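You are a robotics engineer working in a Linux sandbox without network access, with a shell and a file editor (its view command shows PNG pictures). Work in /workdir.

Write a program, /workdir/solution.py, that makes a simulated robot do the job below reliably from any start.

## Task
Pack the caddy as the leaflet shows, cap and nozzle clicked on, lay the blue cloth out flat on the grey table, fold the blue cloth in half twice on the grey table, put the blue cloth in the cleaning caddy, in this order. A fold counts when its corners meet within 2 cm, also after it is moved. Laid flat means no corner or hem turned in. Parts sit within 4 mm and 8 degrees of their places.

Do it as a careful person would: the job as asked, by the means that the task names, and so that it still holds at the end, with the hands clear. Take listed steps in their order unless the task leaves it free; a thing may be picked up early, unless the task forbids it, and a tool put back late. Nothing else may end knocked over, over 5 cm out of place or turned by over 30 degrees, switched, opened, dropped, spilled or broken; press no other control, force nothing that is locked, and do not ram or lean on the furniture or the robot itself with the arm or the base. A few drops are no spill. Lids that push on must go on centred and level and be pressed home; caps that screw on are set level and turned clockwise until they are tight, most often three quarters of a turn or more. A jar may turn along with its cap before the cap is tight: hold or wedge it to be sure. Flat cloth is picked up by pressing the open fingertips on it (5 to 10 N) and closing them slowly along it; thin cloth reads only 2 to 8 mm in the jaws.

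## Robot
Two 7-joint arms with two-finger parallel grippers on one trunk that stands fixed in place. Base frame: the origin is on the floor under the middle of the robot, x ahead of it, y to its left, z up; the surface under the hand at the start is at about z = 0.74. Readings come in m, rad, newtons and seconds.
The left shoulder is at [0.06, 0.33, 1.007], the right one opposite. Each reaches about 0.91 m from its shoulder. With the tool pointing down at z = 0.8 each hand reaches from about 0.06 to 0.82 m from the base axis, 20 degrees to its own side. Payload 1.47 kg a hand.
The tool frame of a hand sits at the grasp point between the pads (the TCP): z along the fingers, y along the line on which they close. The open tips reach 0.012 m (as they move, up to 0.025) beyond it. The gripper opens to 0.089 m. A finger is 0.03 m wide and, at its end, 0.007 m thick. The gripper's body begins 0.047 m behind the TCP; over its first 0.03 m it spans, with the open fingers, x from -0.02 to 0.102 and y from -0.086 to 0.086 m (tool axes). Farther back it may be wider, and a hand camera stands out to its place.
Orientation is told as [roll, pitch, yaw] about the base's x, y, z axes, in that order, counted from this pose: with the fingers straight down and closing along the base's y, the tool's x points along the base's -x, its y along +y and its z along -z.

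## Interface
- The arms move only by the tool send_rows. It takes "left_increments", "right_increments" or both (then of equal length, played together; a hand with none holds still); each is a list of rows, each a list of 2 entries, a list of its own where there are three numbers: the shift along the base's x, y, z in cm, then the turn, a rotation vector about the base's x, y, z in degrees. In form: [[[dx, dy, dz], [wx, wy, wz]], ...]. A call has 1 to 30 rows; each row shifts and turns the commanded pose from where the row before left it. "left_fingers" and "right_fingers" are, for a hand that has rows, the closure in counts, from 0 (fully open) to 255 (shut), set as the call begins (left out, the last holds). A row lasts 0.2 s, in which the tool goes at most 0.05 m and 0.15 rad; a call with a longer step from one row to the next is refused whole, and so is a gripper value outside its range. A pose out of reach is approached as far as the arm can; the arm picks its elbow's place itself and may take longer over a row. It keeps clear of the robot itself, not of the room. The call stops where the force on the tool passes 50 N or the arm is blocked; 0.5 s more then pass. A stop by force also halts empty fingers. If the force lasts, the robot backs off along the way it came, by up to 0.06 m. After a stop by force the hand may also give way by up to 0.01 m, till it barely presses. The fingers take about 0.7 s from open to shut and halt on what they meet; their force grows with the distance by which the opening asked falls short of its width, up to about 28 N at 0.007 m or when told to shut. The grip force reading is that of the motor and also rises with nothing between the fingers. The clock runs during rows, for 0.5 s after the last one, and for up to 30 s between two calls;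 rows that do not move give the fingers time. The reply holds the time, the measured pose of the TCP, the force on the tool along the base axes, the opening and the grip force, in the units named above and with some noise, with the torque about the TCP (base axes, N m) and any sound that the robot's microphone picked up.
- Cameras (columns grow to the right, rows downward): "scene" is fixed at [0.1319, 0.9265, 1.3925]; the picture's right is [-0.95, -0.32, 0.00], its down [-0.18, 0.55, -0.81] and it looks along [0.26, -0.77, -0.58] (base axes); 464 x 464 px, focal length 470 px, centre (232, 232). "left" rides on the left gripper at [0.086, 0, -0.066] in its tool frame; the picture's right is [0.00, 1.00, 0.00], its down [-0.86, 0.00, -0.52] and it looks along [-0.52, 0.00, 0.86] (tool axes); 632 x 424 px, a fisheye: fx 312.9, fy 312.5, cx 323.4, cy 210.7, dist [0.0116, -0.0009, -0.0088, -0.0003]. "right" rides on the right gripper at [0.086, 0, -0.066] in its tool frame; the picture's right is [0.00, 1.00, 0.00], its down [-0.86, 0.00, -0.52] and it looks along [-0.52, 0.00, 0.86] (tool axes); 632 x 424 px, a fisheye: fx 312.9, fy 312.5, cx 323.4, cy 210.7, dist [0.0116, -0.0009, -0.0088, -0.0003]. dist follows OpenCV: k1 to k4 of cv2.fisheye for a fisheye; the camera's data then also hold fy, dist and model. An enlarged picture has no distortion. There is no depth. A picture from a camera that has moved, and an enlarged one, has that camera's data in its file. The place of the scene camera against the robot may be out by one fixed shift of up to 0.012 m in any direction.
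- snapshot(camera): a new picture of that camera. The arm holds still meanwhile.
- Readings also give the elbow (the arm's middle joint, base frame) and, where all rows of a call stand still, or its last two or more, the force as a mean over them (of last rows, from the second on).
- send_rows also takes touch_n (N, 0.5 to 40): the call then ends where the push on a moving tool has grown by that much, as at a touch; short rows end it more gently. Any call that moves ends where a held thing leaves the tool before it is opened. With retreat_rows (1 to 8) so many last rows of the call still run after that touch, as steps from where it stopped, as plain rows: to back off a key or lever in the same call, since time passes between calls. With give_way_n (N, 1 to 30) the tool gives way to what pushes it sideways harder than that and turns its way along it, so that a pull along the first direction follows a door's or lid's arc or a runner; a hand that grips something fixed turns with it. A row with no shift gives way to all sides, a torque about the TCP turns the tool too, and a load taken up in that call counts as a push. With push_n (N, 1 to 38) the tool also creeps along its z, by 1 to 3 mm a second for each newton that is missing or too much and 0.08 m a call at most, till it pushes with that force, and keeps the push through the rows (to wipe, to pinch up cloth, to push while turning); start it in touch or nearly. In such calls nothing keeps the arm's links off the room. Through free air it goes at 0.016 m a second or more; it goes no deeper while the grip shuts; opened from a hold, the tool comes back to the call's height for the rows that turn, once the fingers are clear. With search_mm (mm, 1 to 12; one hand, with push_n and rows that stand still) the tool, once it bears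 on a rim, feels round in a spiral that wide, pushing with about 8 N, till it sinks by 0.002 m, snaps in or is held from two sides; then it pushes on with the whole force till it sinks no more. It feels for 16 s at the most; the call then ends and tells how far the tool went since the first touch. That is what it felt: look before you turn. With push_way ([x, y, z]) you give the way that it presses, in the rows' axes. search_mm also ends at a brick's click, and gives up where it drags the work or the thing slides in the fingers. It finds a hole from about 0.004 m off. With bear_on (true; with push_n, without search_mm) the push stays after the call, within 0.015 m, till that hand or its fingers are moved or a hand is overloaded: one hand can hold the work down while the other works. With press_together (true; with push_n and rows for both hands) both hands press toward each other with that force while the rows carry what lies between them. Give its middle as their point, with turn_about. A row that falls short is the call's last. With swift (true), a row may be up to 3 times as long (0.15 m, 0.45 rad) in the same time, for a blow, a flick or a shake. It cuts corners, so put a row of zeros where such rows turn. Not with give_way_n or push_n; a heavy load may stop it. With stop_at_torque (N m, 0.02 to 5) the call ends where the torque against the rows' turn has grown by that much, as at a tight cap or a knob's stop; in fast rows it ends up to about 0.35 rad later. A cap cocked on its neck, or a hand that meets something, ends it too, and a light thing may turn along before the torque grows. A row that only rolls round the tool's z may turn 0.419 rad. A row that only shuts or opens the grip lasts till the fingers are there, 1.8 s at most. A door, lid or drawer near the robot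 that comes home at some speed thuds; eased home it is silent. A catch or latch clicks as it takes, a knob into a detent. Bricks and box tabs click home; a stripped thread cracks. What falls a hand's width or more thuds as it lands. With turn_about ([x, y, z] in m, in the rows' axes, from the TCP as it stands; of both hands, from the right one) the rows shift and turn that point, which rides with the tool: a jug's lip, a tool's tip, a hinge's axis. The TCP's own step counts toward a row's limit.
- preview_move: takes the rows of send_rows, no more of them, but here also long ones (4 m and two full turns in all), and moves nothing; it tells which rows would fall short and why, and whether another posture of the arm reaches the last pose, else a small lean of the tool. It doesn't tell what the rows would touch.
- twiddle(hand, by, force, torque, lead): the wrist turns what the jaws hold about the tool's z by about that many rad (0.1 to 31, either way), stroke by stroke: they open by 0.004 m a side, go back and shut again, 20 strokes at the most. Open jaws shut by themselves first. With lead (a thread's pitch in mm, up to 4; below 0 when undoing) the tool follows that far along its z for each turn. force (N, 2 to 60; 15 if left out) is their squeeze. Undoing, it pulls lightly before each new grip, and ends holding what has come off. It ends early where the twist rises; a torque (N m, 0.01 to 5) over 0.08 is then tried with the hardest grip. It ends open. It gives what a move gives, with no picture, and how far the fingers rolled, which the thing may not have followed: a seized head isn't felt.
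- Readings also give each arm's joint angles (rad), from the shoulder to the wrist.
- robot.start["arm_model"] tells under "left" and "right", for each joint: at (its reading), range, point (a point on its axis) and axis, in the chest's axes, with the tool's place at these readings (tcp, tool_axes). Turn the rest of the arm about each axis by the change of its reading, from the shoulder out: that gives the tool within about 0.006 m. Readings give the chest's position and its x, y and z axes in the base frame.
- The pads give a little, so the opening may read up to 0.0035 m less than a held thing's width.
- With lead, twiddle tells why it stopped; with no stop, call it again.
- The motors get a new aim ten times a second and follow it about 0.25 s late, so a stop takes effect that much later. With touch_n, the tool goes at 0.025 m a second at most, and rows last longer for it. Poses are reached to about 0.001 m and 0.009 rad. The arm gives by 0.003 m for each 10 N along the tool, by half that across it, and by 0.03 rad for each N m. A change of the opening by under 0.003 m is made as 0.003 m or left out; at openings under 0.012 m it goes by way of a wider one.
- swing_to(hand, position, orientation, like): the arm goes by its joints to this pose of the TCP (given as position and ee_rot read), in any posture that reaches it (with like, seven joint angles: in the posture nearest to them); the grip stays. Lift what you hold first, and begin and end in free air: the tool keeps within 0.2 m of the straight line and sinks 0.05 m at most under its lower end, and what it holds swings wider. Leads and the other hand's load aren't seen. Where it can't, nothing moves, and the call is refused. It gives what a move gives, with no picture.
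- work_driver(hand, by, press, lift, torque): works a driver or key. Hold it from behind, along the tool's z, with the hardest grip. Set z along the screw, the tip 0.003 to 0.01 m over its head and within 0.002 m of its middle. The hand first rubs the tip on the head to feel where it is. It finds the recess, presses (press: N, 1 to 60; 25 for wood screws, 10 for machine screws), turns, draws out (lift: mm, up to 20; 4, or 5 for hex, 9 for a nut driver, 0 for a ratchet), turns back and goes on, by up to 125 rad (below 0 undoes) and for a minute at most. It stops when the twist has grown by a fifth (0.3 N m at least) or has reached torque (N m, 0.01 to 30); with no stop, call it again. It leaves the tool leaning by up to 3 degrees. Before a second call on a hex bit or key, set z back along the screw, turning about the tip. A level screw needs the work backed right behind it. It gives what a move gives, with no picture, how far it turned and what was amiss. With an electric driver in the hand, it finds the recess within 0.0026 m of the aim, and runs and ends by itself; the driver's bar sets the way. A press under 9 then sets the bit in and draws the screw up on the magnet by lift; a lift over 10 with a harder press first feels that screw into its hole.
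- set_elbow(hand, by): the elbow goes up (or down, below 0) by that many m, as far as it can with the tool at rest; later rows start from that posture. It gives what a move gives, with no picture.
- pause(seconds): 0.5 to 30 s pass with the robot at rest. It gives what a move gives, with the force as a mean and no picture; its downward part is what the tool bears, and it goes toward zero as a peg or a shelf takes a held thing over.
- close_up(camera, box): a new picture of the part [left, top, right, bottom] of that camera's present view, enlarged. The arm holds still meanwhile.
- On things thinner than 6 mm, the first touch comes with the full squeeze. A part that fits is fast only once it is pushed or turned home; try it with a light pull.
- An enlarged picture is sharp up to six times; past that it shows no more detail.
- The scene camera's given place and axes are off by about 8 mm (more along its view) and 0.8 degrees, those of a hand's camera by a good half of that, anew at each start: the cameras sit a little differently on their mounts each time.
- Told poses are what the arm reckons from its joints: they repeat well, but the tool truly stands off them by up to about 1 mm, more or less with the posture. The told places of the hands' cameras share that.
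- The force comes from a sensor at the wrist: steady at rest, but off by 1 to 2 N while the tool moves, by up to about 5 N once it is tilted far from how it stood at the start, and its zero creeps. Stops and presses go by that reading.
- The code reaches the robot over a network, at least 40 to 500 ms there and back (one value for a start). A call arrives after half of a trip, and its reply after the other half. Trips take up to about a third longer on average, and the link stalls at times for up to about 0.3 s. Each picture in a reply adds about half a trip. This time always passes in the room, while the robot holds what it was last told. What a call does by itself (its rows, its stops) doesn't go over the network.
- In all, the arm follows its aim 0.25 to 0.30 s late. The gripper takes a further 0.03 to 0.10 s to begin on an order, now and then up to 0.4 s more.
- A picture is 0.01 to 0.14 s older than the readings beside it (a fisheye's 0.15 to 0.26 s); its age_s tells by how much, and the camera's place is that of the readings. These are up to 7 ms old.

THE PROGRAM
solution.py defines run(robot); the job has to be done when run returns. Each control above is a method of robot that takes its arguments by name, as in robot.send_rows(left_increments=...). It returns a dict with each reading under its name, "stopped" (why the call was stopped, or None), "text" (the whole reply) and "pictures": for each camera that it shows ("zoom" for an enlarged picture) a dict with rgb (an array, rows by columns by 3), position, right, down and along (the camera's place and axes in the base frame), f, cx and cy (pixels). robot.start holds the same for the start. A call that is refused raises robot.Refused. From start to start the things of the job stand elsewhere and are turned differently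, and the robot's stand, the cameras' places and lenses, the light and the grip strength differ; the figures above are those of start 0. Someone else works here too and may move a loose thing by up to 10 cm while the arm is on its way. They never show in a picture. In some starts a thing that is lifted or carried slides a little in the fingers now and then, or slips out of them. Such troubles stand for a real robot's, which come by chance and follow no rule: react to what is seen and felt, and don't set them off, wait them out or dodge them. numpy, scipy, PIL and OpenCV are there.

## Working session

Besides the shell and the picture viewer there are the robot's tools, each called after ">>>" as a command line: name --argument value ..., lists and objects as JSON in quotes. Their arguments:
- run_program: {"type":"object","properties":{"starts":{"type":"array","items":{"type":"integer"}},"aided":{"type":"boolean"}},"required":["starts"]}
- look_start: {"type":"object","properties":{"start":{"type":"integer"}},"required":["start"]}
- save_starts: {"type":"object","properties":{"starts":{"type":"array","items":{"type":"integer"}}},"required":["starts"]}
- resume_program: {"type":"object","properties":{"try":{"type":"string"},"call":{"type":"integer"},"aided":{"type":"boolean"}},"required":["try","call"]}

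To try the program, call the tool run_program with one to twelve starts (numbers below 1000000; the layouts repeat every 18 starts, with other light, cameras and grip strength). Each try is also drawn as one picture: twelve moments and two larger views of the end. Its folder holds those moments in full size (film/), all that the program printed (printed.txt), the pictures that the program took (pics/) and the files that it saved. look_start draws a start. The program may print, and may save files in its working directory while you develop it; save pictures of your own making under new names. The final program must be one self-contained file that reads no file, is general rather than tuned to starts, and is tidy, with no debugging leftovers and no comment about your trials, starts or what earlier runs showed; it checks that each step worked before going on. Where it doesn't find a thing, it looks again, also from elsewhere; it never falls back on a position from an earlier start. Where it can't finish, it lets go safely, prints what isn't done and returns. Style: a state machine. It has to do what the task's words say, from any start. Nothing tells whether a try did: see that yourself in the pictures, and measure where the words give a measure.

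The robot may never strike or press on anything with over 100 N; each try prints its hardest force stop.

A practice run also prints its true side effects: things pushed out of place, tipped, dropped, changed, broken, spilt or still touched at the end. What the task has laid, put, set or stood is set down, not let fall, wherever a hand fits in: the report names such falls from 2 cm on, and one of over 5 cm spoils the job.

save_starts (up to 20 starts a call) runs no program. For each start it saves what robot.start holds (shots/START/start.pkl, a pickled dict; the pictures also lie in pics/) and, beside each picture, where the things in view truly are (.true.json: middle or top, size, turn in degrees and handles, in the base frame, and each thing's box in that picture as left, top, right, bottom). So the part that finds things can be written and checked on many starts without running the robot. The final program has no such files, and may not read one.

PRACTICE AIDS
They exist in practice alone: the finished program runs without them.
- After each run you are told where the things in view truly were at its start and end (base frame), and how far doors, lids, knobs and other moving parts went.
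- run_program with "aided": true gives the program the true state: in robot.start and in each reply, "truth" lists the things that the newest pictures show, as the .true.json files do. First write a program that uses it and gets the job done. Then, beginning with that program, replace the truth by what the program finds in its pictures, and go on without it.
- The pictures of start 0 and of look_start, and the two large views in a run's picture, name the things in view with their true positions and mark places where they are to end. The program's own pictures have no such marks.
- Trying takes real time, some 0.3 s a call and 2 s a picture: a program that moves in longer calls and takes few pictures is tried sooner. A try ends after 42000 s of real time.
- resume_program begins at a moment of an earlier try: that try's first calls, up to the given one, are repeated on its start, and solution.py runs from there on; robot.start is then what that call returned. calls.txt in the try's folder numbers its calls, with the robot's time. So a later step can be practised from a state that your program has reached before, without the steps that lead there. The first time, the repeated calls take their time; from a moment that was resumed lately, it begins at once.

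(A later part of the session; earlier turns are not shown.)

```bash
cd /workdir && cat src/g_pack.py | head -330
```

```text
# ---------------------------------------------------------------- moving about

class GiveUp(Exception):
    """The job can't be finished; the message says why."""


def overhead(x, y, z=1.16, lean=31):
    """The pose that has the hand's camera over that point; at the usual lean it looks straight down."""
    R = tool_axes(0.0, np.radians(lean))
    return np.array([x, y, z]) - R @ [0.086, 0, -0.066], R


def is_low(R):
    """Whether a hand turned like that sees what is before it at a grazing angle."""
    return R[2, 2] > -0.62 or R[2, 0] < -0.3


LOAD_HEADROOM = 0.045
PARKED = {hand: (np.array([0.25, 0.64 * side, 1.02]), tool_axes(0.6 * side)) for hand, side in SIDE.items()}
LOOKOUTS = [(0.42, 0.33), (0.58, 0.2), (0.34, 0.0), (0.42, -0.4), (0.58, -0.15), (0.34, 0.47), (0.52, 0.5),
            (0.5, -0.58)]


class Worker:
    """What every stage of the job needs: safe travel, looking round, and a count of attempts."""

    def __init__(self, robot):
        self.body = Body(robot)
        self.cameras = Cameras(self.body)
        self.room = Room([arm.shoulder for arm in self.body.arms.values()])
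        self.attempts = Counter()

    def attempt(self, what, limit):
        self.attempts[what] += 1
        if self.attempts[what] > limit:
            raise GiveUp(f"could not {what}")
        return self.attempts[what]

    def go(self, routes, step=Body.STEP, gap=None, **options):
        gaps = None if gap is None else dict.fromkeys(routes, gap)
        return self.body.follow(self.body.through(routes, step), gaps, **options)

    def shift(self, hands, shifts, step=Body.STEP, gap=None, **options):
        """Moves the hands through places that are given from where each of them is."""
        routes = {hand: [(self.body.at(hand) + shift, None) for shift in shifts] for hand in hands}
        return self.go(routes, step, gap, **options)

    def route(self, hand, p, R, obstacles, load):
        """Poses from here to there, raised wherever the hand would pass too close over something; a load gets more
        room, since it may swing down between the pads."""
        way = [self.body.pose(hand)] + self.body.way_round(hand, p, R, 12)
        places, turns = (np.array(column) for column in zip(*way))
        points = np.concatenate(hand_shape(0.03, max(self.body.gap(hand), 0.03) if load is not None else FULL_GAP))
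        points, headroom = (points, 0.02) if load is None else (np.r_[points, load], LOAD_HEADROOM)
        lifts = np.maximum(headroom - obstacles.clearance(places, turns, points, 0.02), 0)
        lifts = np.max([np.roll(np.pad(lifts, 1), by) for by in (-1, 0, 1)], axis=0)[1:-1]
        return list(zip(places + lifts[:, None] * UP, turns)) + [(p, R)]

    def change_posture(self, hand, p, R):
        """Lifts the hand well clear and swings the arm into its usual posture on the way to a pose."""
        def aloft(p, R):
            places = np.linspace(at_height(p, 1.02), [0.42, 0.25 * SIDE[hand], 1.02], 6)
            arm = self.body.arms[hand]
            return places[np.minimum(arm.slack(arm.postures(places, np.array([R] * 6))), 0.25).argmax()], R

        here, turned = self.body.pose(hand)
        if here[2] < 1.0:
            rising = [(at_height(here, max(here[2], 0.93)), None), aloft(here, turned)]
            self.go({hand: rising})
        self.body.swing(hand, *aloft(p, R))

    def path_to(self, hand, p, R, obstacles, load):
        path = self.body.rows_along(hand, self.route(hand, p, R, obstacles, load)) + [(p, R)] * 2
        if self.body.keeps_posture(hand, path):
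            return path
        self.change_posture(hand, p, R)
        return self.body.rows_along(hand, self.route(hand, p, R, obstacles, load)) + [(p, R)] * 2

    def travel(self, goals, load=None, but=(), gaps=None):
        """Takes hands to poses clear of everything known, and tells whether they got there."""
        away = {hand: goal for hand, goal in goals.items() if not self.body.is_at(hand, *goal)}
        gaps = gaps or {}
        paths = {hand: [goals[hand]] * 2 for hand, gap in gaps.items() if abs(self.body.gap(hand) - gap) > 0.003}
        if away:
            obstacles = Obstacles(self.room.heights(but))
            paths |= {hand: self.path_to(hand, *goal, obstacles, load) for hand, goal in away.items()}
        if paths and self.body.follow(paths, {hand: gap for hand, gap in gaps.items() if hand in paths})["stopped"]:
            return False
        for hand, goal in goals.items():
            if not self.body.is_at(hand, *goal, 0.005) and self.body.is_at(hand, *goal, 0.03):
                self.body.move(hand, *goal)
        return all(self.body.is_at(hand, *goal, 0.005) for hand, goal in goals.items())

    def park(self, hand):
        if not self.body.is_at(hand, *PARKED[hand], 0.03):
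            self.travel({hand: PARKED[hand]}, gaps={hand: FULL_GAP})

    def look_down_on(self, x, y):
        hand = "left" if y >= 0 else "right"
        if SIDE[hand] * self.body.at(other(hand))[1] > -0.3 or abs(y) < 0.1:
            self.park(other(hand))
        self.travel({hand: overhead(x, y)}, gaps={hand: FULL_GAP})
        return self.cameras.look(hand)

    def see_slab(self, slab, view, hidden=False):
        """Finds the caddy or the board anew in a wide view; what is packed in the caddy moves with it."""
        rough = spot_slab(slab, view, self.room)
        laid = fit_slab(rough, view, self.room.hides(view) | hidden)
        if rough.score > 0.45 and laid.score > 0.55:
            self.room.lay(laid)
        return rough.score > 0.45 and laid.score > 0.55

    def confirm_slab(self, slab, view, hidden):
        """Tells whether a view shows the caddy or the board about where it was, and notes its exact place."""
        laid = fit_slab(self.room.slabs[slab], view, self.room.hides(view) | hidden)
        if laid.score > 0.55:
            self.room.lay(laid)
        return laid.score > 0.55

    def push_board(self, side, costs, distance):
        """Pushes against one of the board's long sides with the shut fingers of the left hand, at the best of those
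        places along it."""
        board, arm, ways = self.room.slabs[BOARD], self.body.arms["left"], list(product(costs, (1, -1)))
        p = np.array([at_height(board.place([side * 0.064, along, 0]), TABLE + 0.032) for along, _ in ways])
        R = np.array([tool_axes(board.yaw + flip * np.pi / 2) for _, flip in ways])
        clear = Obstacles(self.room.heights()).clearance(p, R, np.concatenate(hand_shape(0, 0)), 0.0025) > 0
        best = np.argmax(np.minimum(arm.slack(arm.postures(p, R)), 0.3) + clear - [costs[along] for along, _ in ways])
        p, R, push = p[best], R[best], -side * heading(board.yaw)
        self.park("right")
        if not self.travel({"left": (p + 0.035 * UP, R)}, gaps={"left": 0}):
            return
        if not self.body.move("left", p, R, step=0.005, touch_n=4)["stopped"]:
            self.body.move("left", p + distance * push, R, step=0.005, touch_n=15)
        self.go({"left": [(p, R), (p + 0.06 * UP, R)]})

    def see_parts(self, view):
        """Notes where the loose parts are, and gives all their sightings. A standing brush hardly shows from above,
        so the board's hole counts as a sighting of it, to be checked from close by like any other."""
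        found = [matches[0] for matches in sightings(set(PARTS) - self.room.packed, view, self.room)]
        if BOARD in self.room.slabs and not self.attempts["carry the brush"]:
            in_hole = at_height(self.room.slabs[BOARD].centre, HOLE_FLOOR + BRUSH.length / 2)
            found.append(Placed(BRUSH, in_hole, UP, 0.48))
        for placed in sorted(found, key=lambda placed: merit(placed) - self.room.doubt(placed)):
            if merit(placed) - self.room.doubt(placed) > 0.3:
                self.room.parts[placed.part] = placed
        return found


# ---------------------------------------------------------------- packing the caddy

STEM_PROBES = 0.0012 * np.array([(0, 0), (-2, 0), (2, 0), (-1, 1.7), (1, -1.7), (-1, -1.7), (1, 1.7), (-4, 0), (4, 0),
                                 (-6, 0), (6, 0), (-3, 1.7), (-3, -1.7), (3, 1.7), (3, -1.7), (-8, 0), (8, 0)])


class Packer(Worker):
    """The states that take the five parts to their places, in the leaflet's order."""

    def __init__(self, robot):
        super().__init__(robot)
        self.part = self.trip = self.held = None
        self.failed, self.false_leads, self.clicked = [], [], False

    def look_round(self):
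        """Learns how the cameras sit and finds the caddy, the board, the parts and the cloth."""
        self.travel({hand: overhead(0.57, 0.22 * side) for hand, side in SIDE.items()}, gaps=BOTH_OPEN)
        far = {hand: self.cameras.calibrate(hand) for hand in HANDS}
        self.travel({"left": overhead(*LOOKOUTS[0]), "right": overhead(*LOOKOUTS[3])})
        near = {hand: self.cameras.look(hand) for hand in HANDS}
        for slab, hand in ((CADDY, "right"), (BOARD, "left")):
            any(self.see_slab(slab, view) for view in (near[hand], far[hand], far[other(hand)]))
        for view in (*near.values(), *far.values()):
            self.room.see_cloth(view)
        self.see_parts(far["left"])
        self.see_parts(near["left"])
        return self.next_part if CADDY in self.room.slabs else self.find_caddy

    def find_caddy(self):
        x, y = LOOKOUTS[(2 + self.attempt("find the caddy", 6)) % len(LOOKOUTS)]
        return self.next_part if self.see_slab(CADDY, self.look_down_on(x, y)) else self.find_caddy

    def next_part(self):
        part = next((part for part in PARTS if part not in self.room.packed), None)
        if part is not self.part:
            self.part, self.failed, self.false_leads = part, [], []
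        if part is None:
            return self.after_packing
        return self.reach_for_part if part is SPRAY and part in self.room.parts else self.find_part

    def find_part(self):
        """Looks from above, first near where the part was last seen and then from elsewhere."""
        last = self.room.parts.get(self.part)
        near = np.array(LOOKOUTS[0]) if last is None else last.centre[:2]
        self.attempt(f"find the {self.part.name}", 8)

        def promise(placed):
            misled = sum(np.linalg.norm((placed.centre - lead)[:2]) < 0.02 for lead in self.false_leads)
            return merit(placed) - 0.2 * misled

        for x, y in sorted(LOOKOUTS, key=lambda lookout: np.linalg.norm(lookout - near)):
            view = self.look_down_on(x, y)
            self.see_slab(BOARD if y > 0 else CADDY, view)
            self.room.see_cloth(view)
            leads = [placed for placed in self.see_parts(view) if placed.part is self.part and promise(placed) > 0.33]
            if leads:
                self.room.parts[self.part] = max(
                    leads, key=lambda placed: promise(placed) - min(np.linalg.norm(placed.centre[:2] - near), 0.3))
                return self.reach_for_part
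        self.false_leads = []
        return self.find_part

    def see_seated(self, view):
        """The part at its place in the caddy, if that is what the picture shows."""
        self.confirm_slab(CADDY, view, seat_of(self.part, self.room).cover(view))
        seen = fit_outline(seat_of(self.part, self.room), view, np.eye(3) / 0.003, np.eye(3)[:2] / 0.02,
                           floor=CADDY_TOP + 0.003)
        return seen if seen.score > 0.4 and self.is_seated(seen) else None

    def see_part(self, hand, expected):
        """The exact place of the part, looked for where it should be and then in the whole view."""
        def promise(place):
            placed, rough_score = place
            return placed.score + 1.5 * rough_score - 2.5 * min(np.linalg.norm(placed.centre - expected.centre), 0.1)

        for points in (expected.rings(), None):
            view = self.cameras.look(hand, points, 0.025)
            if np.linalg.norm(expected.centre - seat_of(self.part, self.room).centre) < 0.045:
                seen = self.see_seated(view)
                if seen is not None:
                    return seen
            rivals = {self.part, CAP} if self.part is SPRAY else {self.part}
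            leads = [m for m in sightings(rivals, view, self.room, expected.centre) if m[0].part is self.part]
            leads = leads[:3] + [by_edges(expected, view, self.room)] * (points is not None)
            places = [(pin_down(matches, view, self.room), matches[0].score) for matches in leads if matches]
            best, _ = max(places, key=promise, default=(replace(expected, score=0.0), 0))
            if self.part is BRUSH:
                best = self.see_brush_askew(best, expected, view) or best
            if best.score > self.part.fair_fit:
                self.see_surroundings(view, best)
                return best if points is not None else replace(best, score=0.0)
        return None

    def see_brush_askew(self, best, expected, view):
        """The brush as it leans in the board's or the caddy's hole, unless the best fit has it upright in there."""
        for slab, own in ((BOARD, np.zeros(3)), (CADDY, [*HOLES[BRUSH][:2], 0])):
            laid = self.room.slabs.get(slab)
            near = laid is not None and np.linalg.norm((laid.place(own) - expected.centre)[:2]) < 0.04
            if near and self.confirm_slab(slab, view, best.cover(view)):
                hole = self.room.slabs[slab].place(own)
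                if best.score > BRUSH.fair_fit and best.tilt < 0.1 and np.linalg.norm((best.centre - hole)[:2]) < 0.005:
                    return None
                askew = askew_in(hole, BRUSH, view)
                return askew if askew.score > best.score - 0.03 and askew.tilt > 0.1 else None
        return None

    def see_surroundings(self, view, seen):
        """Sets right what a close view of a part shows of the board and of the other loose parts."""
        if BOARD in self.room.slabs:
            self.confirm_slab(BOARD, view, seen.cover(view))
        for part in set(self.room.parts) - self.room.packed - {seen.part}:
            if ruled_out(self.room.parts[part], view, seen):
                del self.room.parts[part]

    def plan(self):
        patience = 1 - min(self.attempts[f"move the {self.part.name} on"], 3) / 3
        return Planner(self.body, self.room, self.part, self.failed).plan(self.room.parts[self.part], patience)

    def reach_for_part(self):
        """Brings a hand before the part and has a close look; goes on when the plan still holds after it."""
        self.attempt(f"reach the {self.part.name}", 16)
        expected, trip = self.room.parts[self.part], self.plan()
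        if trip is None:
            hand = "left" if expected.centre[1] > 0 else "right"
            goal = self.viewpoint(hand, expected.centre)
        else:
            hand, goal = trip.hand, (stand_off(trip.pick.p, trip.pick.R), trip.pick.R)
        self.park(other(hand))
        if not self.travel({hand: goal}, gaps={hand: FULL_GAP}) and trip is not None:
            self.failed.append((hand, trip.pick.p, trip.pick.R))
            return self.reach_for_part
        seen = self.see_part(hand, expected)
        if seen is None:
            self.false_leads.append(expected.centre)
            self.failed += [(hand, trip.pick.p, trip.pick.R)] if trip else []
            return self.find_part
        self.room.parts[self.part] = seen
        if seen.score:
            self.false_leads = [lead for lead in self.false_leads if np.linalg.norm((lead - seen.centre)[:2]) > 0.02]
        if self.is_seated(seen):
            return self.note_packed
        self.trip = self.plan()
        if self.trip is None:
            return self.make_room if seen.score else self.reach_for_part
        pick = self.trip.pick
        is_before = self.trip.hand == hand and self.body.is_at(hand, stand_off(pick.p, pick.R), pick.R, 0.035)
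        ready = seen.score and is_before
        return self.grasp_part if ready else self.reach_for_part

    def viewpoint(self, hand, point):
        """An easy pose from which the hand's camera has that point near the middle of its picture."""
        arm = self.body.arms[hand]
        R = np.array([tool_axes(azimuth, lean) for azimuth in np.arange(12) * np.pi / 6 for lean in (0.15, 0.5)])
        p = at_height(point, max(point[2], TABLE + 0.03)) - 0.12 * R[..., 2]
        q = arm.postures(p, R)
        effort = np.nan_to_num(np.abs(q - self.body.joints(hand)).sum(1))
        best = np.argmax(np.minimum(arm.slack(q), 0.4) - 0.02 * effort)
        return p[best], R[best]

    def make_room(self):
        """Pushes the board a little away from a part that lies too close to it for a finger."""
        placed, board = self.room.parts[self.part], self.room.slabs.get(BOARD)
        self.attempt(f"get at the {self.part.name}", 3)
        beside = board is not None and (np.abs(board.own(placed.centre)[:2]) < BOARD.outline[2, :2] + 0.05).all()
        if not beside or placed.centre[2] - placed.part.rise(placed.axis) > TABLE + 0.006:
            return self.find_part
        x, y, _ = board.own(placed.centre)
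        places = [y + way * (placed.part.length / 2 + apart) for way, apart in product((-1, 1), (0.025, 0.05))]
        self.push_board(np.sign(x), {along: abs(along - y) + 5 * along ** 2 for along in places}, 0.034)
        return self.find_part

    def is_seated(self, placed):
        seat = seat_of(placed.part, self.room)
        return np.linalg.norm(placed.centre - seat.centre) < 0.005 and angle(placed.axis, seat.axis) < 0.12

    def holds_part(self):
        width = self.trip.grip.width(self.part)
        return 0.7 * width < self.body.gap(self.trip.hand) < width + 0.003

    def grasp_part(self):
```

```bash
cd /workdir && cat src/g_pack.py | tail -n +331; cat src/i_run.py
```

```text
        hand, pick, placed = self.trip.hand, self.trip.pick, self.room.parts[self.part]
        self.attempt(f"pick up the {self.part.name}", 9)
        before = pick.p - 0.03 * pick.R[:, 2]
        self.go({hand: [(stand_off(pick.p, pick.R), pick.R), (before, None)]}, 0.015, pick.opening)
        self.body.move(hand, pick.p, pick.R, step=0.005, touch_n=4)
        if self.body.is_at(hand, pick.p, pick.R, 0.0025):
            self.body.still([hand], 1, {hand: 0})
            if self.holds_part():
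                p, R = self.body.pose(hand)
                self.held = Placed(self.part, (placed.centre - p) @ R * [1, 0, 1], unit(placed.axis @ R * [1, 0, 1]))
                return self.carry_part
        self.failed.append((hand, pick.p, pick.R))
        self.let_go(hand, pick.opening)
        return self.reach_for_part

    def let_go(self, hand, opening):
        p, R = self.body.pose(hand)
        self.body.still([hand], 1, {hand: opening})
        self.go({hand: [(p - 0.03 * R[:, 2], R), (stand_off(p, R, 0.01), R)]}, 0.015)

    def in_hand(self):
        p, R = self.body.pose(self.trip.hand)
        return Placed(self.part, p + R @ self.held.centre, R @ self.held.axis)

    def pose_for(self, target, R):
        """The tool pose, turned as little as may be from R, that has the held part at the target."""
        axis = R @ self.held.axis
        R = turn(unit(np.cross(axis, target.axis)) * angle(axis, target.axis)) @ R
        return target.centre - R @ self.held.centre, R

    def carry_to(self, p, R):
        return self.travel({self.trip.hand: (p, R)}, self.held.rings(8).reshape(-1, 3), but=(self.part,))

    def carry_part(self):
        """Takes the part before its seat or over its stopover; a low hand first has a look at the seat from above."""
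        trip, hand = self.trip, self.trip.hand
        self.attempt(f"carry the {self.part.name}", 14)
        if trip.final and is_low(trip.place.R):
            camera_side = azimuth_of(np.cross(UP, trip.place.R[:, 1]))
            R = np.array([tool_axes(camera_side, lean) for lean in (0.35, 0.1, -0.15, -0.35)])
            mouth, arm = trip.target.at(ENTRY[self.part]), self.body.arms[hand]
            p = mouth - R @ [0.05, 0, 0.12]
            steepest = np.minimum(arm.slack(arm.postures(p, R)), 0.08).argmax()
            arrived = self.carry_to(p[steepest], R[steepest])
            if arrived and self.holds_part() and not self.see_seat(self.cameras.look(hand, mouth, 0.075)):
                return self.find_seat
        target = seat_of(self.part, self.room) if trip.final else trip.target
        p, R = self.pose_for(target, trip.place.R)
        goal = stand_off(p, R, ENTRY[self.part] + 0.02) if trip.final else p + LOAD_HEADROOM * UP
        arrived = self.holds_part() and self.carry_to(goal, R)
        if not self.holds_part():
            return self.part_dropped
        if not arrived:
            self.failed.append((hand, trip.place.p, trip.place.R))
            return self.replan_carry(well_held=not self.body.has_bumped(hand))
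        return self.aim_part if trip.final else self.set_part_down

    def replan_carry(self, well_held=True):
        """Finds another end for the trip; a part that is badly held or won't go in is put down, to be taken afresh."""
        to_seat = well_held and self.attempts[f"seat the {self.part.name}"] % 3 != 2 and self.base_is_packed()
        trip = Planner(self.body, self.room, self.part, self.failed).onward(self.trip, to_seat)
        if trip is None:
            raise GiveUp(f"found nowhere to put the {self.part.name}")
        self.trip = trip
        return self.carry_part

    def base_is_packed(self):
        return self.part not in BASES or BASES[self.part][0] in self.room.packed

    def part_dropped(self):
        below = at_height(self.in_hand().centre, TABLE + self.part.radius)
        self.room.parts[self.part] = Placed(self.part, below, heading(0))
        self.false_leads, self.held = [], None
        return self.find_part

    def feel_down(self, hand, p, R):
        """Lowers the hand towards a pose till it meets something, and tells how far above the pose that was."""
        self.body.move(hand, p - 0.002 * UP, R, step=0.003, touch_n=3)
        return self.body.at(hand)[2] - p[2]

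    def press(self, hand, force, rows, **options):
        """Bears down with that force, and notes the click of a part that goes home."""
        reply = self.body.still([hand], rows, push_n=force, push_way=[0, 0, -1], **options)
        self.clicked |= any(sound in reply["text"] for sound in ("snap", "click"))

    def set_part_down(self):
        hand, target = self.trip.hand, self.trip.target
        self.attempts[f"move the {self.part.name} on"] += 1
        p, R = self.pose_for(target, self.trip.place.R)
        landed = self.body.move(hand, p + 0.012 * UP, R, step=0.005, touch_n=7)["stopped"]
        if not landed and self.feel_down(hand, p, R) < -0.0015:
            self.press(hand, 2, 2)
        self.release()
        return self.reach_for_part if self.base_is_packed() else self.next_part

    def release(self):
        self.room.parts[self.part], self.held = self.in_hand(), None
        self.let_go(self.trip.hand, self.trip.place.opening)

    def see_held(self, view):
        """Finds how the part sits in the fingers by now: it can only have slid and turned along the pads."""
        seen = fit_held(self.in_hand(), view)
        if seen.score > 0.45:
            p, R = view.tool
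            self.held = Placed(self.part, (seen.centre - p) @ R * [1, 0, 1], seen.axis @ R)
        return seen

    def see_seat(self, view):
        """Finds the caddy, or the bottle that takes the part, where it was expected."""
        in_place = self.confirm_slab(CADDY, view, self.in_hand().cover(view))
        if self.part not in BASES:
            return in_place
        base = fit_outline(self.room.parts[BASES[self.part][0]], view, UP[None] / 0.0005, np.eye(3)[:2] / 0.01,
                           floor=CADDY_TOP + 0.003, hidden=self.in_hand().cover(view))
        if base.score > 0.5:
            self.room.parts[base.part] = base
        return base.score > 0.5 or in_place and shows_shoulder(base, view)

    def aim_part(self):
        """Looks at the part in the hand and at its seat, which may have been moved meanwhile."""
        hand, seat = self.trip.hand, seat_of(self.part, self.room)
        view = self.cameras.look(hand, np.concatenate([seat.rings(), self.in_hand().rings()]), 0.035)
        if self.see_held(view).score < 0.3 and self.part is CAP and wrong_way_round(self.in_hand(), view):
            return self.replan_carry(well_held=False)
        return self.seat_part if is_low(view.tool[1]) or self.see_seat(view) else self.find_seat

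    def find_seat(self):
        """Looks for the caddy from high up, past the held part; a bottle that has left it is no longer packed."""
        hand, tries = self.trip.hand, self.attempt(f"see where the {self.part.name} goes", 6)
        x, y = self.room.slabs[CADDY].centre[:2] + [-0.09, 0.07 * SIDE[hand] * (1 - tries % 2)]
        self.carry_to(*overhead(x, y, 1.2))
        view = self.cameras.look(hand)
        base, hidden = BASES[self.part][0] if self.part in BASES else None, self.in_hand().cover(view)
        found = self.see_slab(CADDY, view, hidden) or self.confirm_slab(CADDY, view, hidden)
        if found and base and not shows_shoulder(self.room.parts[base], view):
            self.room.packed.discard(base)
        return self.replan_carry if self.holds_part() else self.part_dropped

    def seat_part(self):
        """Feels the part into its place, searching round where it lands on the rim, and presses a push fit home."""
        hand, seat, entry = self.trip.hand, seat_of(self.part, self.room), ENTRY[self.part]
        tries, pushed_on = self.attempt(f"seat the {self.part.name}", 7), self.part in BASES
        p, R = self.pose_for(seat, self.trip.place.R)
        above = p + (entry + 0.008) * UP
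        self.go({hand: [(above + 0.008 * UP, R), (above, None), (above, None)]}, 0.02)
        if not self.holds_part():
            return self.part_dropped

        def on_rim():
            return not self.clicked and self.body.at(hand)[2] - p[2] > 0.7 * entry

        self.clicked = False
        if self.part is NOZZLE:
            met = self.find_stem(hand, p, R)
        else:
            met = self.feel_down(hand, p, R) > -0.0012 or not pushed_on
        if met and self.part is NOZZLE:
            self.push_home(hand)
        if met and (on_rim() or self.part is NOZZLE and not self.clicked):
            self.press(hand, 36 if pushed_on else 8, 3, search_mm=5)
        if met and pushed_on:
            self.push_home(hand)
        elif met and self.body.at(hand)[2] - p[2] > 0.0015:
            self.press(hand, 5, 2)
        if not met or on_rim():
            self.body.move(hand, above + 0.015 * UP, R, step=0.01)
            self.failed += [(hand, self.trip.place.p, self.trip.place.R)] * (tries > 1)
            return self.find_seat
        self.release()
        return self.check_seat

    def find_stem(self, hand, p, R):
        """Touches down round the aim till the nozzle sinks deeper at some places than at others, and leaves it at the
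        middle of those: only there is its mouth over the stem. Pushed anywhere else, it would tip in the fingers."""
        def touch(place):
            z = p[2] + max(ENTRY[NOZZLE], *heights) + 0.004
            self.go({hand: [(at_height(self.body.at(hand), z), R), (at_height(place, z), R)]})
            return self.feel_down(hand, place, R)

        forward = unit(at_height(R[:, 2] + 0.1 * R[:, 0], 0))
        todo = list(p + STEM_PROBES @ [forward, np.cross(UP, forward)])
        places, heights = [], []
        while todo and np.ptp(heights or 0) < 0.0012:
            place = todo.pop(0)
            height = touch(place) if heights else self.feel_down(hand, place, R)
            if height > 0.004:
                places, heights = places + [place], heights + [height]
            elif heights:
                todo = [other_place for other_place in todo if np.linalg.norm(other_place - place) > 0.007]
            else:
                return False
        deep = np.array(places)[np.array(heights) <= max(min(heights), max(heights) - 0.0009)]
        return np.allclose(deep, place) or touch(deep.mean(0)) > 0.004

    def push_home(self, hand):
        """Pushes hard unless the part has clicked already, and takes the load off again."""
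        if not self.clicked:
            self.press(hand, 37, 6)
        if self.body.force(hand)[2] > 5:
            self.press(hand, 2, 2)

    def check_seat(self):
        """Looks whether the part is in its place; for a push fit it is the click that counts."""
        hand, seat = self.trip.hand, seat_of(self.part, self.room)
        self.body.still([hand], 1, {hand: FULL_GAP})
        seen = self.see_seated(self.cameras.look(hand, seat.rings(), 0.04))
        if seen is None and self.part not in BASES:
            return self.reach_for_part
        self.room.parts[self.part] = seen or seat_of(self.part, self.room)
        return self.note_packed

    def note_packed(self):
        if self.part in BASES and not self.clicked:
            return self.press_home
        self.room.packed.add(self.part)
        self.clicked = False
        return self.next_part

    def press_home(self):
        """Sets a part that hasn't clicked yet upright between the pads, from two sides, and presses on its top."""
        hand, seat, arm = "right", seat_of(self.part, self.room), self.body.arms["right"]
        self.attempt(f"click the {self.part.name} on", 4)
        R = np.array([tool_axes(azimuth) for azimuth in np.arange(12) * np.pi / 6])
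        width = 2 * self.part.radius
        p = seat.at(0.006) + tip_length(width) * UP
        slack = arm.slack(arm.postures(np.array([p] * 12), R))
        best = np.argmax(np.min([np.roll(slack, by) for by in range(4)], axis=0))
        self.park("left")
        self.body.move(hand, self.body.at(hand) + 0.02 * UP)
        if not self.travel({hand: (p + 0.06 * UP, R[best])}, gaps={hand: FULL_GAP}):
            return self.reach_for_part
        for turned, last in ((R[best], False), (R[best - 3], True)):
            self.body.move(hand, p + 0.06 * UP, turned)
            if not self.body.move(hand, p + 0.004 * UP, turned, step=0.005, touch_n=4)["stopped"]:
                self.body.still([hand], 1, {hand: 0})
            is_there = abs(self.body.gap(hand) - width) < 0.004
            if is_there and last:
                self.press(hand, 18, 3)
                self.press(hand, 2, 2)
            self.let_go(hand, FULL_GAP)
            if not is_there:
                return self.find_base
        p = seat.at(self.part.length) + tip_length(0) * UP + 0.0035 * turned[:, 1] * (self.part is NOZZLE)
        self.body.move(hand, p + 0.025 * UP, gap=0, step=0.002)
        if self.feel_down(hand, p - 0.003 * UP, turned) > 0:
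            self.push_home(hand)
            self.clicked |= abs(self.body.at(hand)[2] - p[2]) < 0.0015
        self.body.move(hand, p + 0.04 * UP, turned, step=0.02)
        self.trip = replace(self.trip, hand=hand)
        return self.check_seat

    def find_base(self):
        """The fingers didn't find the part on its bottle: either the caddy has been moved, or the part has come off."""
        before = seat_of(self.part, self.room).centre
        self.see_slab(CADDY, self.look_down_on(*before[:2]))
        moved = np.linalg.norm(seat_of(self.part, self.room).centre - before) > 0.005
        return self.press_home if moved else self.find_part


def run(robot):
    job = Folder(robot)
    state = job.look_round
    try:
        while state is not None:
            state = state()
    except (GiveUp, robot.Refused) as reason:
        job.let_everything_go()
        print(f"Stopped: {reason}. Not done: {'; '.join(STEPS[job.steps_done:])}.")
```

```bash
cd /workdir && head -280 src/h_fold.py
```

```text
# ---------------------------------------------------------------- folding the cloth

STEPS = ("pack the caddy", "lay the cloth out flat", "fold the cloth once", "fold the cloth twice",
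         "put the cloth in the caddy")


class Folder(Packer):
    """The states that lay the cloth flat, fold it twice and put it in the caddy."""

    def __init__(self, robot):
        super().__init__(robot)
        self.hem = self.quad = self.flap = self.open_side = self.overhanging = None
        self.pinches, self.lower_corners, self.misleading = {}, {}, []
        self.cloth_centre, self.skew, self.steps_done = np.array([0.44, 0.0, TABLE]), 0.0, 0

    def after_packing(self):
        self.steps_done = 1
        if self.room.cloth.any():
            self.cloth_centre = GRID[self.room.cloth].mean(0)
        return self.find_corners

    def holds_cloth(self, hands):
        return all(0.0008 < self.body.gap(hand) < 0.016 for hand in hands)

    def planner(self):
        return ClothPlanner(self.body, self.room)

    def outline(self, hand, point, radius):
        return Outline(self.cameras.look(hand, point + radius * SPOKES, 0.0))

    def note_cloth(self, outline):
        """Takes the cloth's place from an outline, and tells whether that is where it was expected."""
        before = self.cloth_centre
        if outline.area > 0.005:
            self.cloth_centre = at_height(outline.points.mean(0), TABLE)
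            self.room.cloth = paint(np.zeros(GRID.shape[:2], np.float32), outline.points, 1) > 0
        return outline.area > 0.005 and np.linalg.norm(self.cloth_centre - before) < 0.06

    def look_at_folded(self, radius):
        """The cloth's four sides as seen from straight above; the other hand meanwhile looks where the caddy is."""
        for _ in range(3):
            x, y, _ = self.cloth_centre
            caddy = self.room.slabs[CADDY].centre
            self.travel({"left": overhead(max(x, 0.32), y, 0.99 + radius, 20),
                         "right": overhead(caddy[0], min(caddy[1], y - 0.33))}, gaps=BOTH_OPEN)
            outline = self.outline("left", self.cloth_centre, radius)
            if outline.seen.mean() < 0.9:
                outline = Outline(self.cameras.look("left"))
            if self.note_cloth(outline):
                break
        self.see_slab(CADDY, self.cameras.look("right"))
        return outline.quad

    def hover(self, poses, gap=FULL_GAP):
        """Takes the hands over those poses; if the arms get in each other's way, the farther hand goes first."""
        goals = {hand: (at_height(p, 0.86), R) for hand, (p, R) in poses.items()}
        return (self.travel(goals, gaps=dict.fromkeys(goals, gap))
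                or all(self.travel({hand: goals[hand]}) for hand in sorted(goals, key=lambda hand: -goals[hand][0][0])))

    def see_pinch(self, hand, pinch, within):
        return self.outline(hand, pinch.point, within + 0.045).pinch_near(pinch, within)

    def still_there(self, hand, corner):
        """Whether a close look shows a corner of the folded cloth where it was."""
        points = self.outline(hand, corner.point, 0.07).points
        return np.linalg.norm(points[(points @ corner.outward).argmax()] - corner.point) < 0.025

    def trust(self, pinch):
        """A place's score, less for each time that a try near it came to nothing."""
        return pinch.score - 0.5 * sum(np.linalg.norm(pinch.point - point) < 0.015 for point in self.misleading)

    def find_corners(self):
        """Looks at the crumpled cloth from both sides, and picks two places on one hem to lift it by."""
        self.attempt("find two corners of the cloth", 12)
        x, y, _ = self.cloth_centre
        x = max(min(x, GRID[self.room.cloth, 0].min(initial=1) + 0.12), 0.34)
        self.room.cloth_top, self.steps_done = TABLE + 0.075, 1
        self.travel({hand: overhead(x, y + 0.15 * side, 1.14, 22) for hand, side in SIDE.items()}, gaps=BOTH_OPEN)
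        wide = {hand: self.cameras.look(hand) for hand in HANDS}
        self.see_slab(CADDY, wide["right"])
        self.see_slab(BOARD, wide["left"])
        whole = max((Outline(view) for view in wide.values()), key=lambda outline: outline.area)
        if not self.note_cloth(whole):
            return self.find_corners if whole.area > 0.005 else self.find_cloth
        planner = self.planner()
        cramped = planner.flat_place(1)[1] < 0.006
        if cramped and BOARD in self.room.slabs and not self.attempts["make room for the cloth"]:
            return self.widen_gap
        outlines = {hand: Outline(self.cameras.look(hand, whole.points[::10], 0.02)) for hand in HANDS}
        return self.choose_hem(planner, outlines)

    def whole_hems(self, outlines):
        """Pairs of corners, with how likely each is the two ends of a hem that runs counter-clockwise (1)
        or clockwise (-1) from the right hand's to the left hand's."""
        outline = outlines["left"]
        for left, right, way in product(*(outlines[hand].corners[:5] for hand in HANDS), (1, -1)):
            start, apart = outline.index_of(right.point), np.linalg.norm(left.point - right.point)
            length = way * (outline.index_of(left.point) - start) % len(outline.points)
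            if 250 < length < 400 and 0.15 < apart < CLOTH_SIDE + 0.02 and left.point[1] > right.point[1] - 0.08:
                pinches = {"left": left.pinch(left.edges[int(way < 0)]),
                           "right": right.pinch(right.edges[int(way > 0)])}
                trusts, straight = [self.trust(pinch) for pinch in pinches.values()], apart > max(0.32, length / 1100)
                wheeled = abs(unit(left.point - right.point)[0])
                merit = (min(trusts) + 0.3 * sum(trusts) + (0.6 - 0.6 * wheeled if straight else -0.3 - 0.6 * (way < 0))
                         - 50 * max(outline.hollow(start, way * length) - 0.012, 0) - 0.02 * max(length - 365, 0))
                yield merit, way, pinches, 0.135

    def part_hems(self, outlines):
        """Corners, each with a place some way along a hem that leads off from it, and how likely that hem is free."""
        for (hand, outline), way in product(outlines.items(), (1, -1)):
            spin = -SIDE[hand] * way
            for corner, length in product(outline.corners[:3], range(150, 300, 10)):
                start = outline.index_of(corner.point)
                held, short = corner.pinch(corner.edges[int(spin > 0)]), outline.hem_at(start + spin * length, spin)
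                if short and (held.point - short.point)[1] * SIDE[hand] > -0.05:
                    merit = (self.trust(held) + self.trust(short) + length / 400 + 0.3 - 0.4 * (way < 0)
                             - 40 * max(outline.hollow(start, spin * length) - 0.005, 0))
                    yield 0.2 * merit, way, {hand: held, other(hand): short}, max(0.0004 * length, 0.08)

    def choose_hem(self, planner, outlines):
        """Takes the likeliest hem that the hands can get at and lift, and finds where it is to be laid. The cloth is
        first drawn clear where the good ones lie too close to something, or moved by one hand where there is none."""
        places, crowded, single = {}, None, None
        hems = sorted([*self.whole_hems(outlines), *self.part_hems(outlines)], key=lambda hem: -hem[0])
        for merit, way, pinches, half in hems[:80]:
            if crowded and merit < 0.9:
                break
            short_hands = tuple(hand for hand in HANDS if not pinches[hand].at_corner)
            if way not in places:
                places[way], _ = planner.flat_place(way)
            self.hem, self.pinches = replace(places[way], half=half, short_hands=short_hands), pinches
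            poses, _ = holding_poses(pinches)
            routes = {hand: [pinches[hand].pose()] + route for hand, route in hoisting(poses, self.hem).items()}
            if hands_apart(poses) > 0.025 and planner.ease([routes], 0.04, 0.11)[0] > 0.02:
                return self.take_hem
            free = [hand for hand in HANDS if planner.ease([{hand: routes[hand][:1]}], 0.04)[0] > 0.02]
            if free:
                hand = max(free, key=lambda hand: self.trust(pinches[hand]))
                single = single or (self.hem, {hand: pinches[hand]})
                if len(free) == 1 and merit > 0.33 and self.attempts["draw the cloth clear"] < 3:
                    crowded = crowded or (self.hem, {hand: pinches[hand]})
        if single is None:
            return self.find_corners
        self.hem, self.pinches = crowded or single
        return self.draw_clear if crowded else self.take_one_place

    def draw_clear(self):
        """Presses the fingertips on the place that is free, and draws the cloth towards that hand's side."""
        self.attempt("draw the cloth clear", 3)
        (hand, pinch), = self.pinches.items()
        p, R = pinch.pose(0.02, -0.008)
        towards = unit(SIDE[hand] * self.hem.line + 2 * (self.hem.middle - self.cloth_centre))
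        shifts = np.linspace(0, 0.085, 18)[:, None] * towards
        way = shifts[max(self.planner().free_run(p, R, shifts) - 1, 0)]
        if self.hover({hand: (p, R)}, 0.02) and self.see_pinch(hand, pinch, 0.025):
            self.go({hand: [(p + z * UP, R) for z in (0.06, 0.03, 0.008)]}, 0.02)
            self.go({hand: [(p, R)] * 3}, push_n=5)
            self.shift([hand], [way], 0.008, push_n=5)
            self.shift([hand], [0.02 * UP, 0.08 * UP], 0.02)
            self.cloth_centre = self.cloth_centre + way / 2
        return self.find_corners

    def find_cloth(self):
        x, y = LOOKOUTS[self.attempt("find the cloth", 6) % len(LOOKOUTS)]
        self.note_cloth(Outline(self.look_down_on(x, y)))
        return self.find_corners

    def widen_gap(self):
        """Pushes the end of the board that is in the cloth's way a little aside."""
        self.attempt("make room for the cloth", 1)
        board = self.room.slabs[BOARD]
        side = np.sign(board.own(self.room.slabs[CADDY].centre)[0])
        self.push_board(side, {along: 5 * board.place([0, along, 0])[1] for along in (-0.11, -0.08, 0.08, 0.11)}, 0.06)
        return self.find_corners

    def pinch_hem(self, pinches):
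        """Pinches those places after a close look, and tells whether all are then held; if not, none is."""
        todo = {hand: pinch for hand, pinch in pinches.items() if not self.holds_cloth([hand])}
        for gap, outside, within in ((0.04, 0.005, 0.025), (0.05, 0.01, 0.04)):
            if not self.hover({hand: pinch.pose() for hand, pinch in todo.items()}, gap):
                break
            seen = {hand: self.see_pinch(hand, pinch, within) for hand, pinch in todo.items()}
            if None in seen.values():
                self.misleading += [todo[hand].point for hand in todo if seen[hand] is None]
                break
            poses = {hand: pinch.pose(gap, outside) for hand, pinch in seen.items()}
            self.go({hand: [(p + z * UP, R) for z in (0.06, 0.03, 0.008)] for hand, (p, R) in poses.items()}, 0.02)
            self.go({hand: [pose] * 3 for hand, pose in poses.items()}, push_n=7)
            self.shift(seen, [0.0005 * UP] * 2, gap=0)
            todo = {hand: seen[hand] for hand in seen if not self.holds_cloth([hand])}
            if not todo:
                return True
            self.shift(todo, [0.02 * UP, 0.06 * UP], 0.02)
        self.misleading += [pinch.point for pinch in todo.values()]
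        for hand in set(pinches) - set(todo):
            self.body.move(hand, at_height(self.body.at(hand), 0.803), step=0.02)
            self.let_cloth_go([hand], pinches[hand].out)
        return False

    def let_cloth_go(self, hands, out):
        """Opens while moving outward, so that the pinched pleat unrolls."""
        self.shift(hands, [0.05 * out, 0.05 * out + 0.03 * UP], 0.025, 0.05)

    def take_hem(self):
        poses, first = holding_poses(self.pinches)
        if first is not None:
            if not self.pinch_hem({first: self.pinches[first]}):
                return self.find_corners
            self.shift([first], [poses[first][0] - self.pinches[first].pose()[0]], 0.02)
        return self.hang_cloth if self.pinch_hem(self.pinches) else self.find_corners

    def take_one_place(self):
        self.park(other(*self.pinches))
        return self.trail_cloth if self.pinch_hem(self.pinches) else self.find_corners

    def trail_cloth(self):
        """Draws a cloth that only one hand holds across the middle of the free table, to be taken up anew."""
        self.attempt("move the cloth to the middle of the table", 4)
        for hand in [hand for hand in HANDS if self.holds_cloth([hand])][:1]:
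            route = [replace(self.hem, half=half).poses(0, z)[hand] for half, z in TRAILING]
            self.shift([hand], [0.04 * UP])
            self.park(other(hand))
            self.body.follow({hand: self.body.rows_along(hand, self.body.way_round(hand, *route[0]), 0.035)})
            self.go({hand: route}, 0.03)
            self.let_cloth_go([hand], self.hem.out)
            self.cloth_centre, self.misleading = self.hem.middle, []
        return self.find_corners

    def hang_cloth(self):
        """Lifts the cloth till it hangs free, and stretches the hem between the hands; one that is held short of
        a corner is to be laid that much less to that side."""
        tries = self.attempt("lay the cloth flat", 7)
        self.go(hoisting({hand: self.body.pose(hand) for hand in HANDS}, self.hem))
        if self.holds_cloth(HANDS) and self.hem.short_hands != HANDS:
            self.go(replace(self.hem, half=0.175).routes(LAYING[:1]), touch_n=2)
        if not self.holds_cloth(HANDS):
            return self.trail_cloth
        self.hem.half = np.linalg.norm(self.body.at("left") - self.body.at("right")) / 2 - 0.002
        aside = sum(SIDE[hand] for hand in self.hem.short_hands) * (self.hem.half - Hem.half)
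        self.hem.middle = self.hem.middle + aside * self.hem.line
        return self.brush_out if tries > 2 and tries % 2 else self.draw_out

    def brush_out(self):
        """Drags the lower hem over the table on its other face, which opens a corner that stays turned under."""
        self.go(self.hem.routes(BRUSHING[:1] * 4), 0.035)
        self.go(self.hem.routes(BRUSHING[1:] + LAYING[:1] * 4), 0.03)
        return self.draw_out

    def draw_out(self):
        """Draws the hanging cloth out over the table, and lets its hem go."""
        self.go(self.hem.routes(LAYING), 0.035)
        self.let_cloth_go(HANDS, self.hem.out)
        self.cloth_centre, self.misleading = self.hem.middle, []
        return self.check_flat

    def check_flat(self):
        self.quad = self.look_at_folded(0.24)
        if self.quad is None or not self.quad.is_flat(0.009 + 0.0015 * self.attempts["lay the cloth flat"]):
            return self.find_corners
        self.room.cloth_top, self.steps_done = TABLE + 0.03, 2
        return self.first_fold

    def first_fold(self):
        """Lifts the cloth by a hem, and turns it so that the hands can later take an end of the strip side by side."""
        self.attempt("fold the cloth", 5)
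        planner = self.planner()
        self.hem = planner.strip_place()
        out = planner.side_to_lift(self.quad, self.hem)
        self.skew = self.quad.skew(out)
        if not self.pinch_hem(self.quad.pinches(out)):
            return self.check_flat
        self.hem.half = np.linalg.norm(self.body.at("left") - self.body.at("right")) / 2
        self.go(peeling({hand: self.body.pose(hand) for hand in HANDS}, self.quad.centre, self.hem), 0.035)
        return self.lay_half

    def lay_half(self):
        """Drags the lower hem over the table till its corners trail, lays half of the cloth down and looks where they
        lie; it is lifted again if one of them is turned in."""
```

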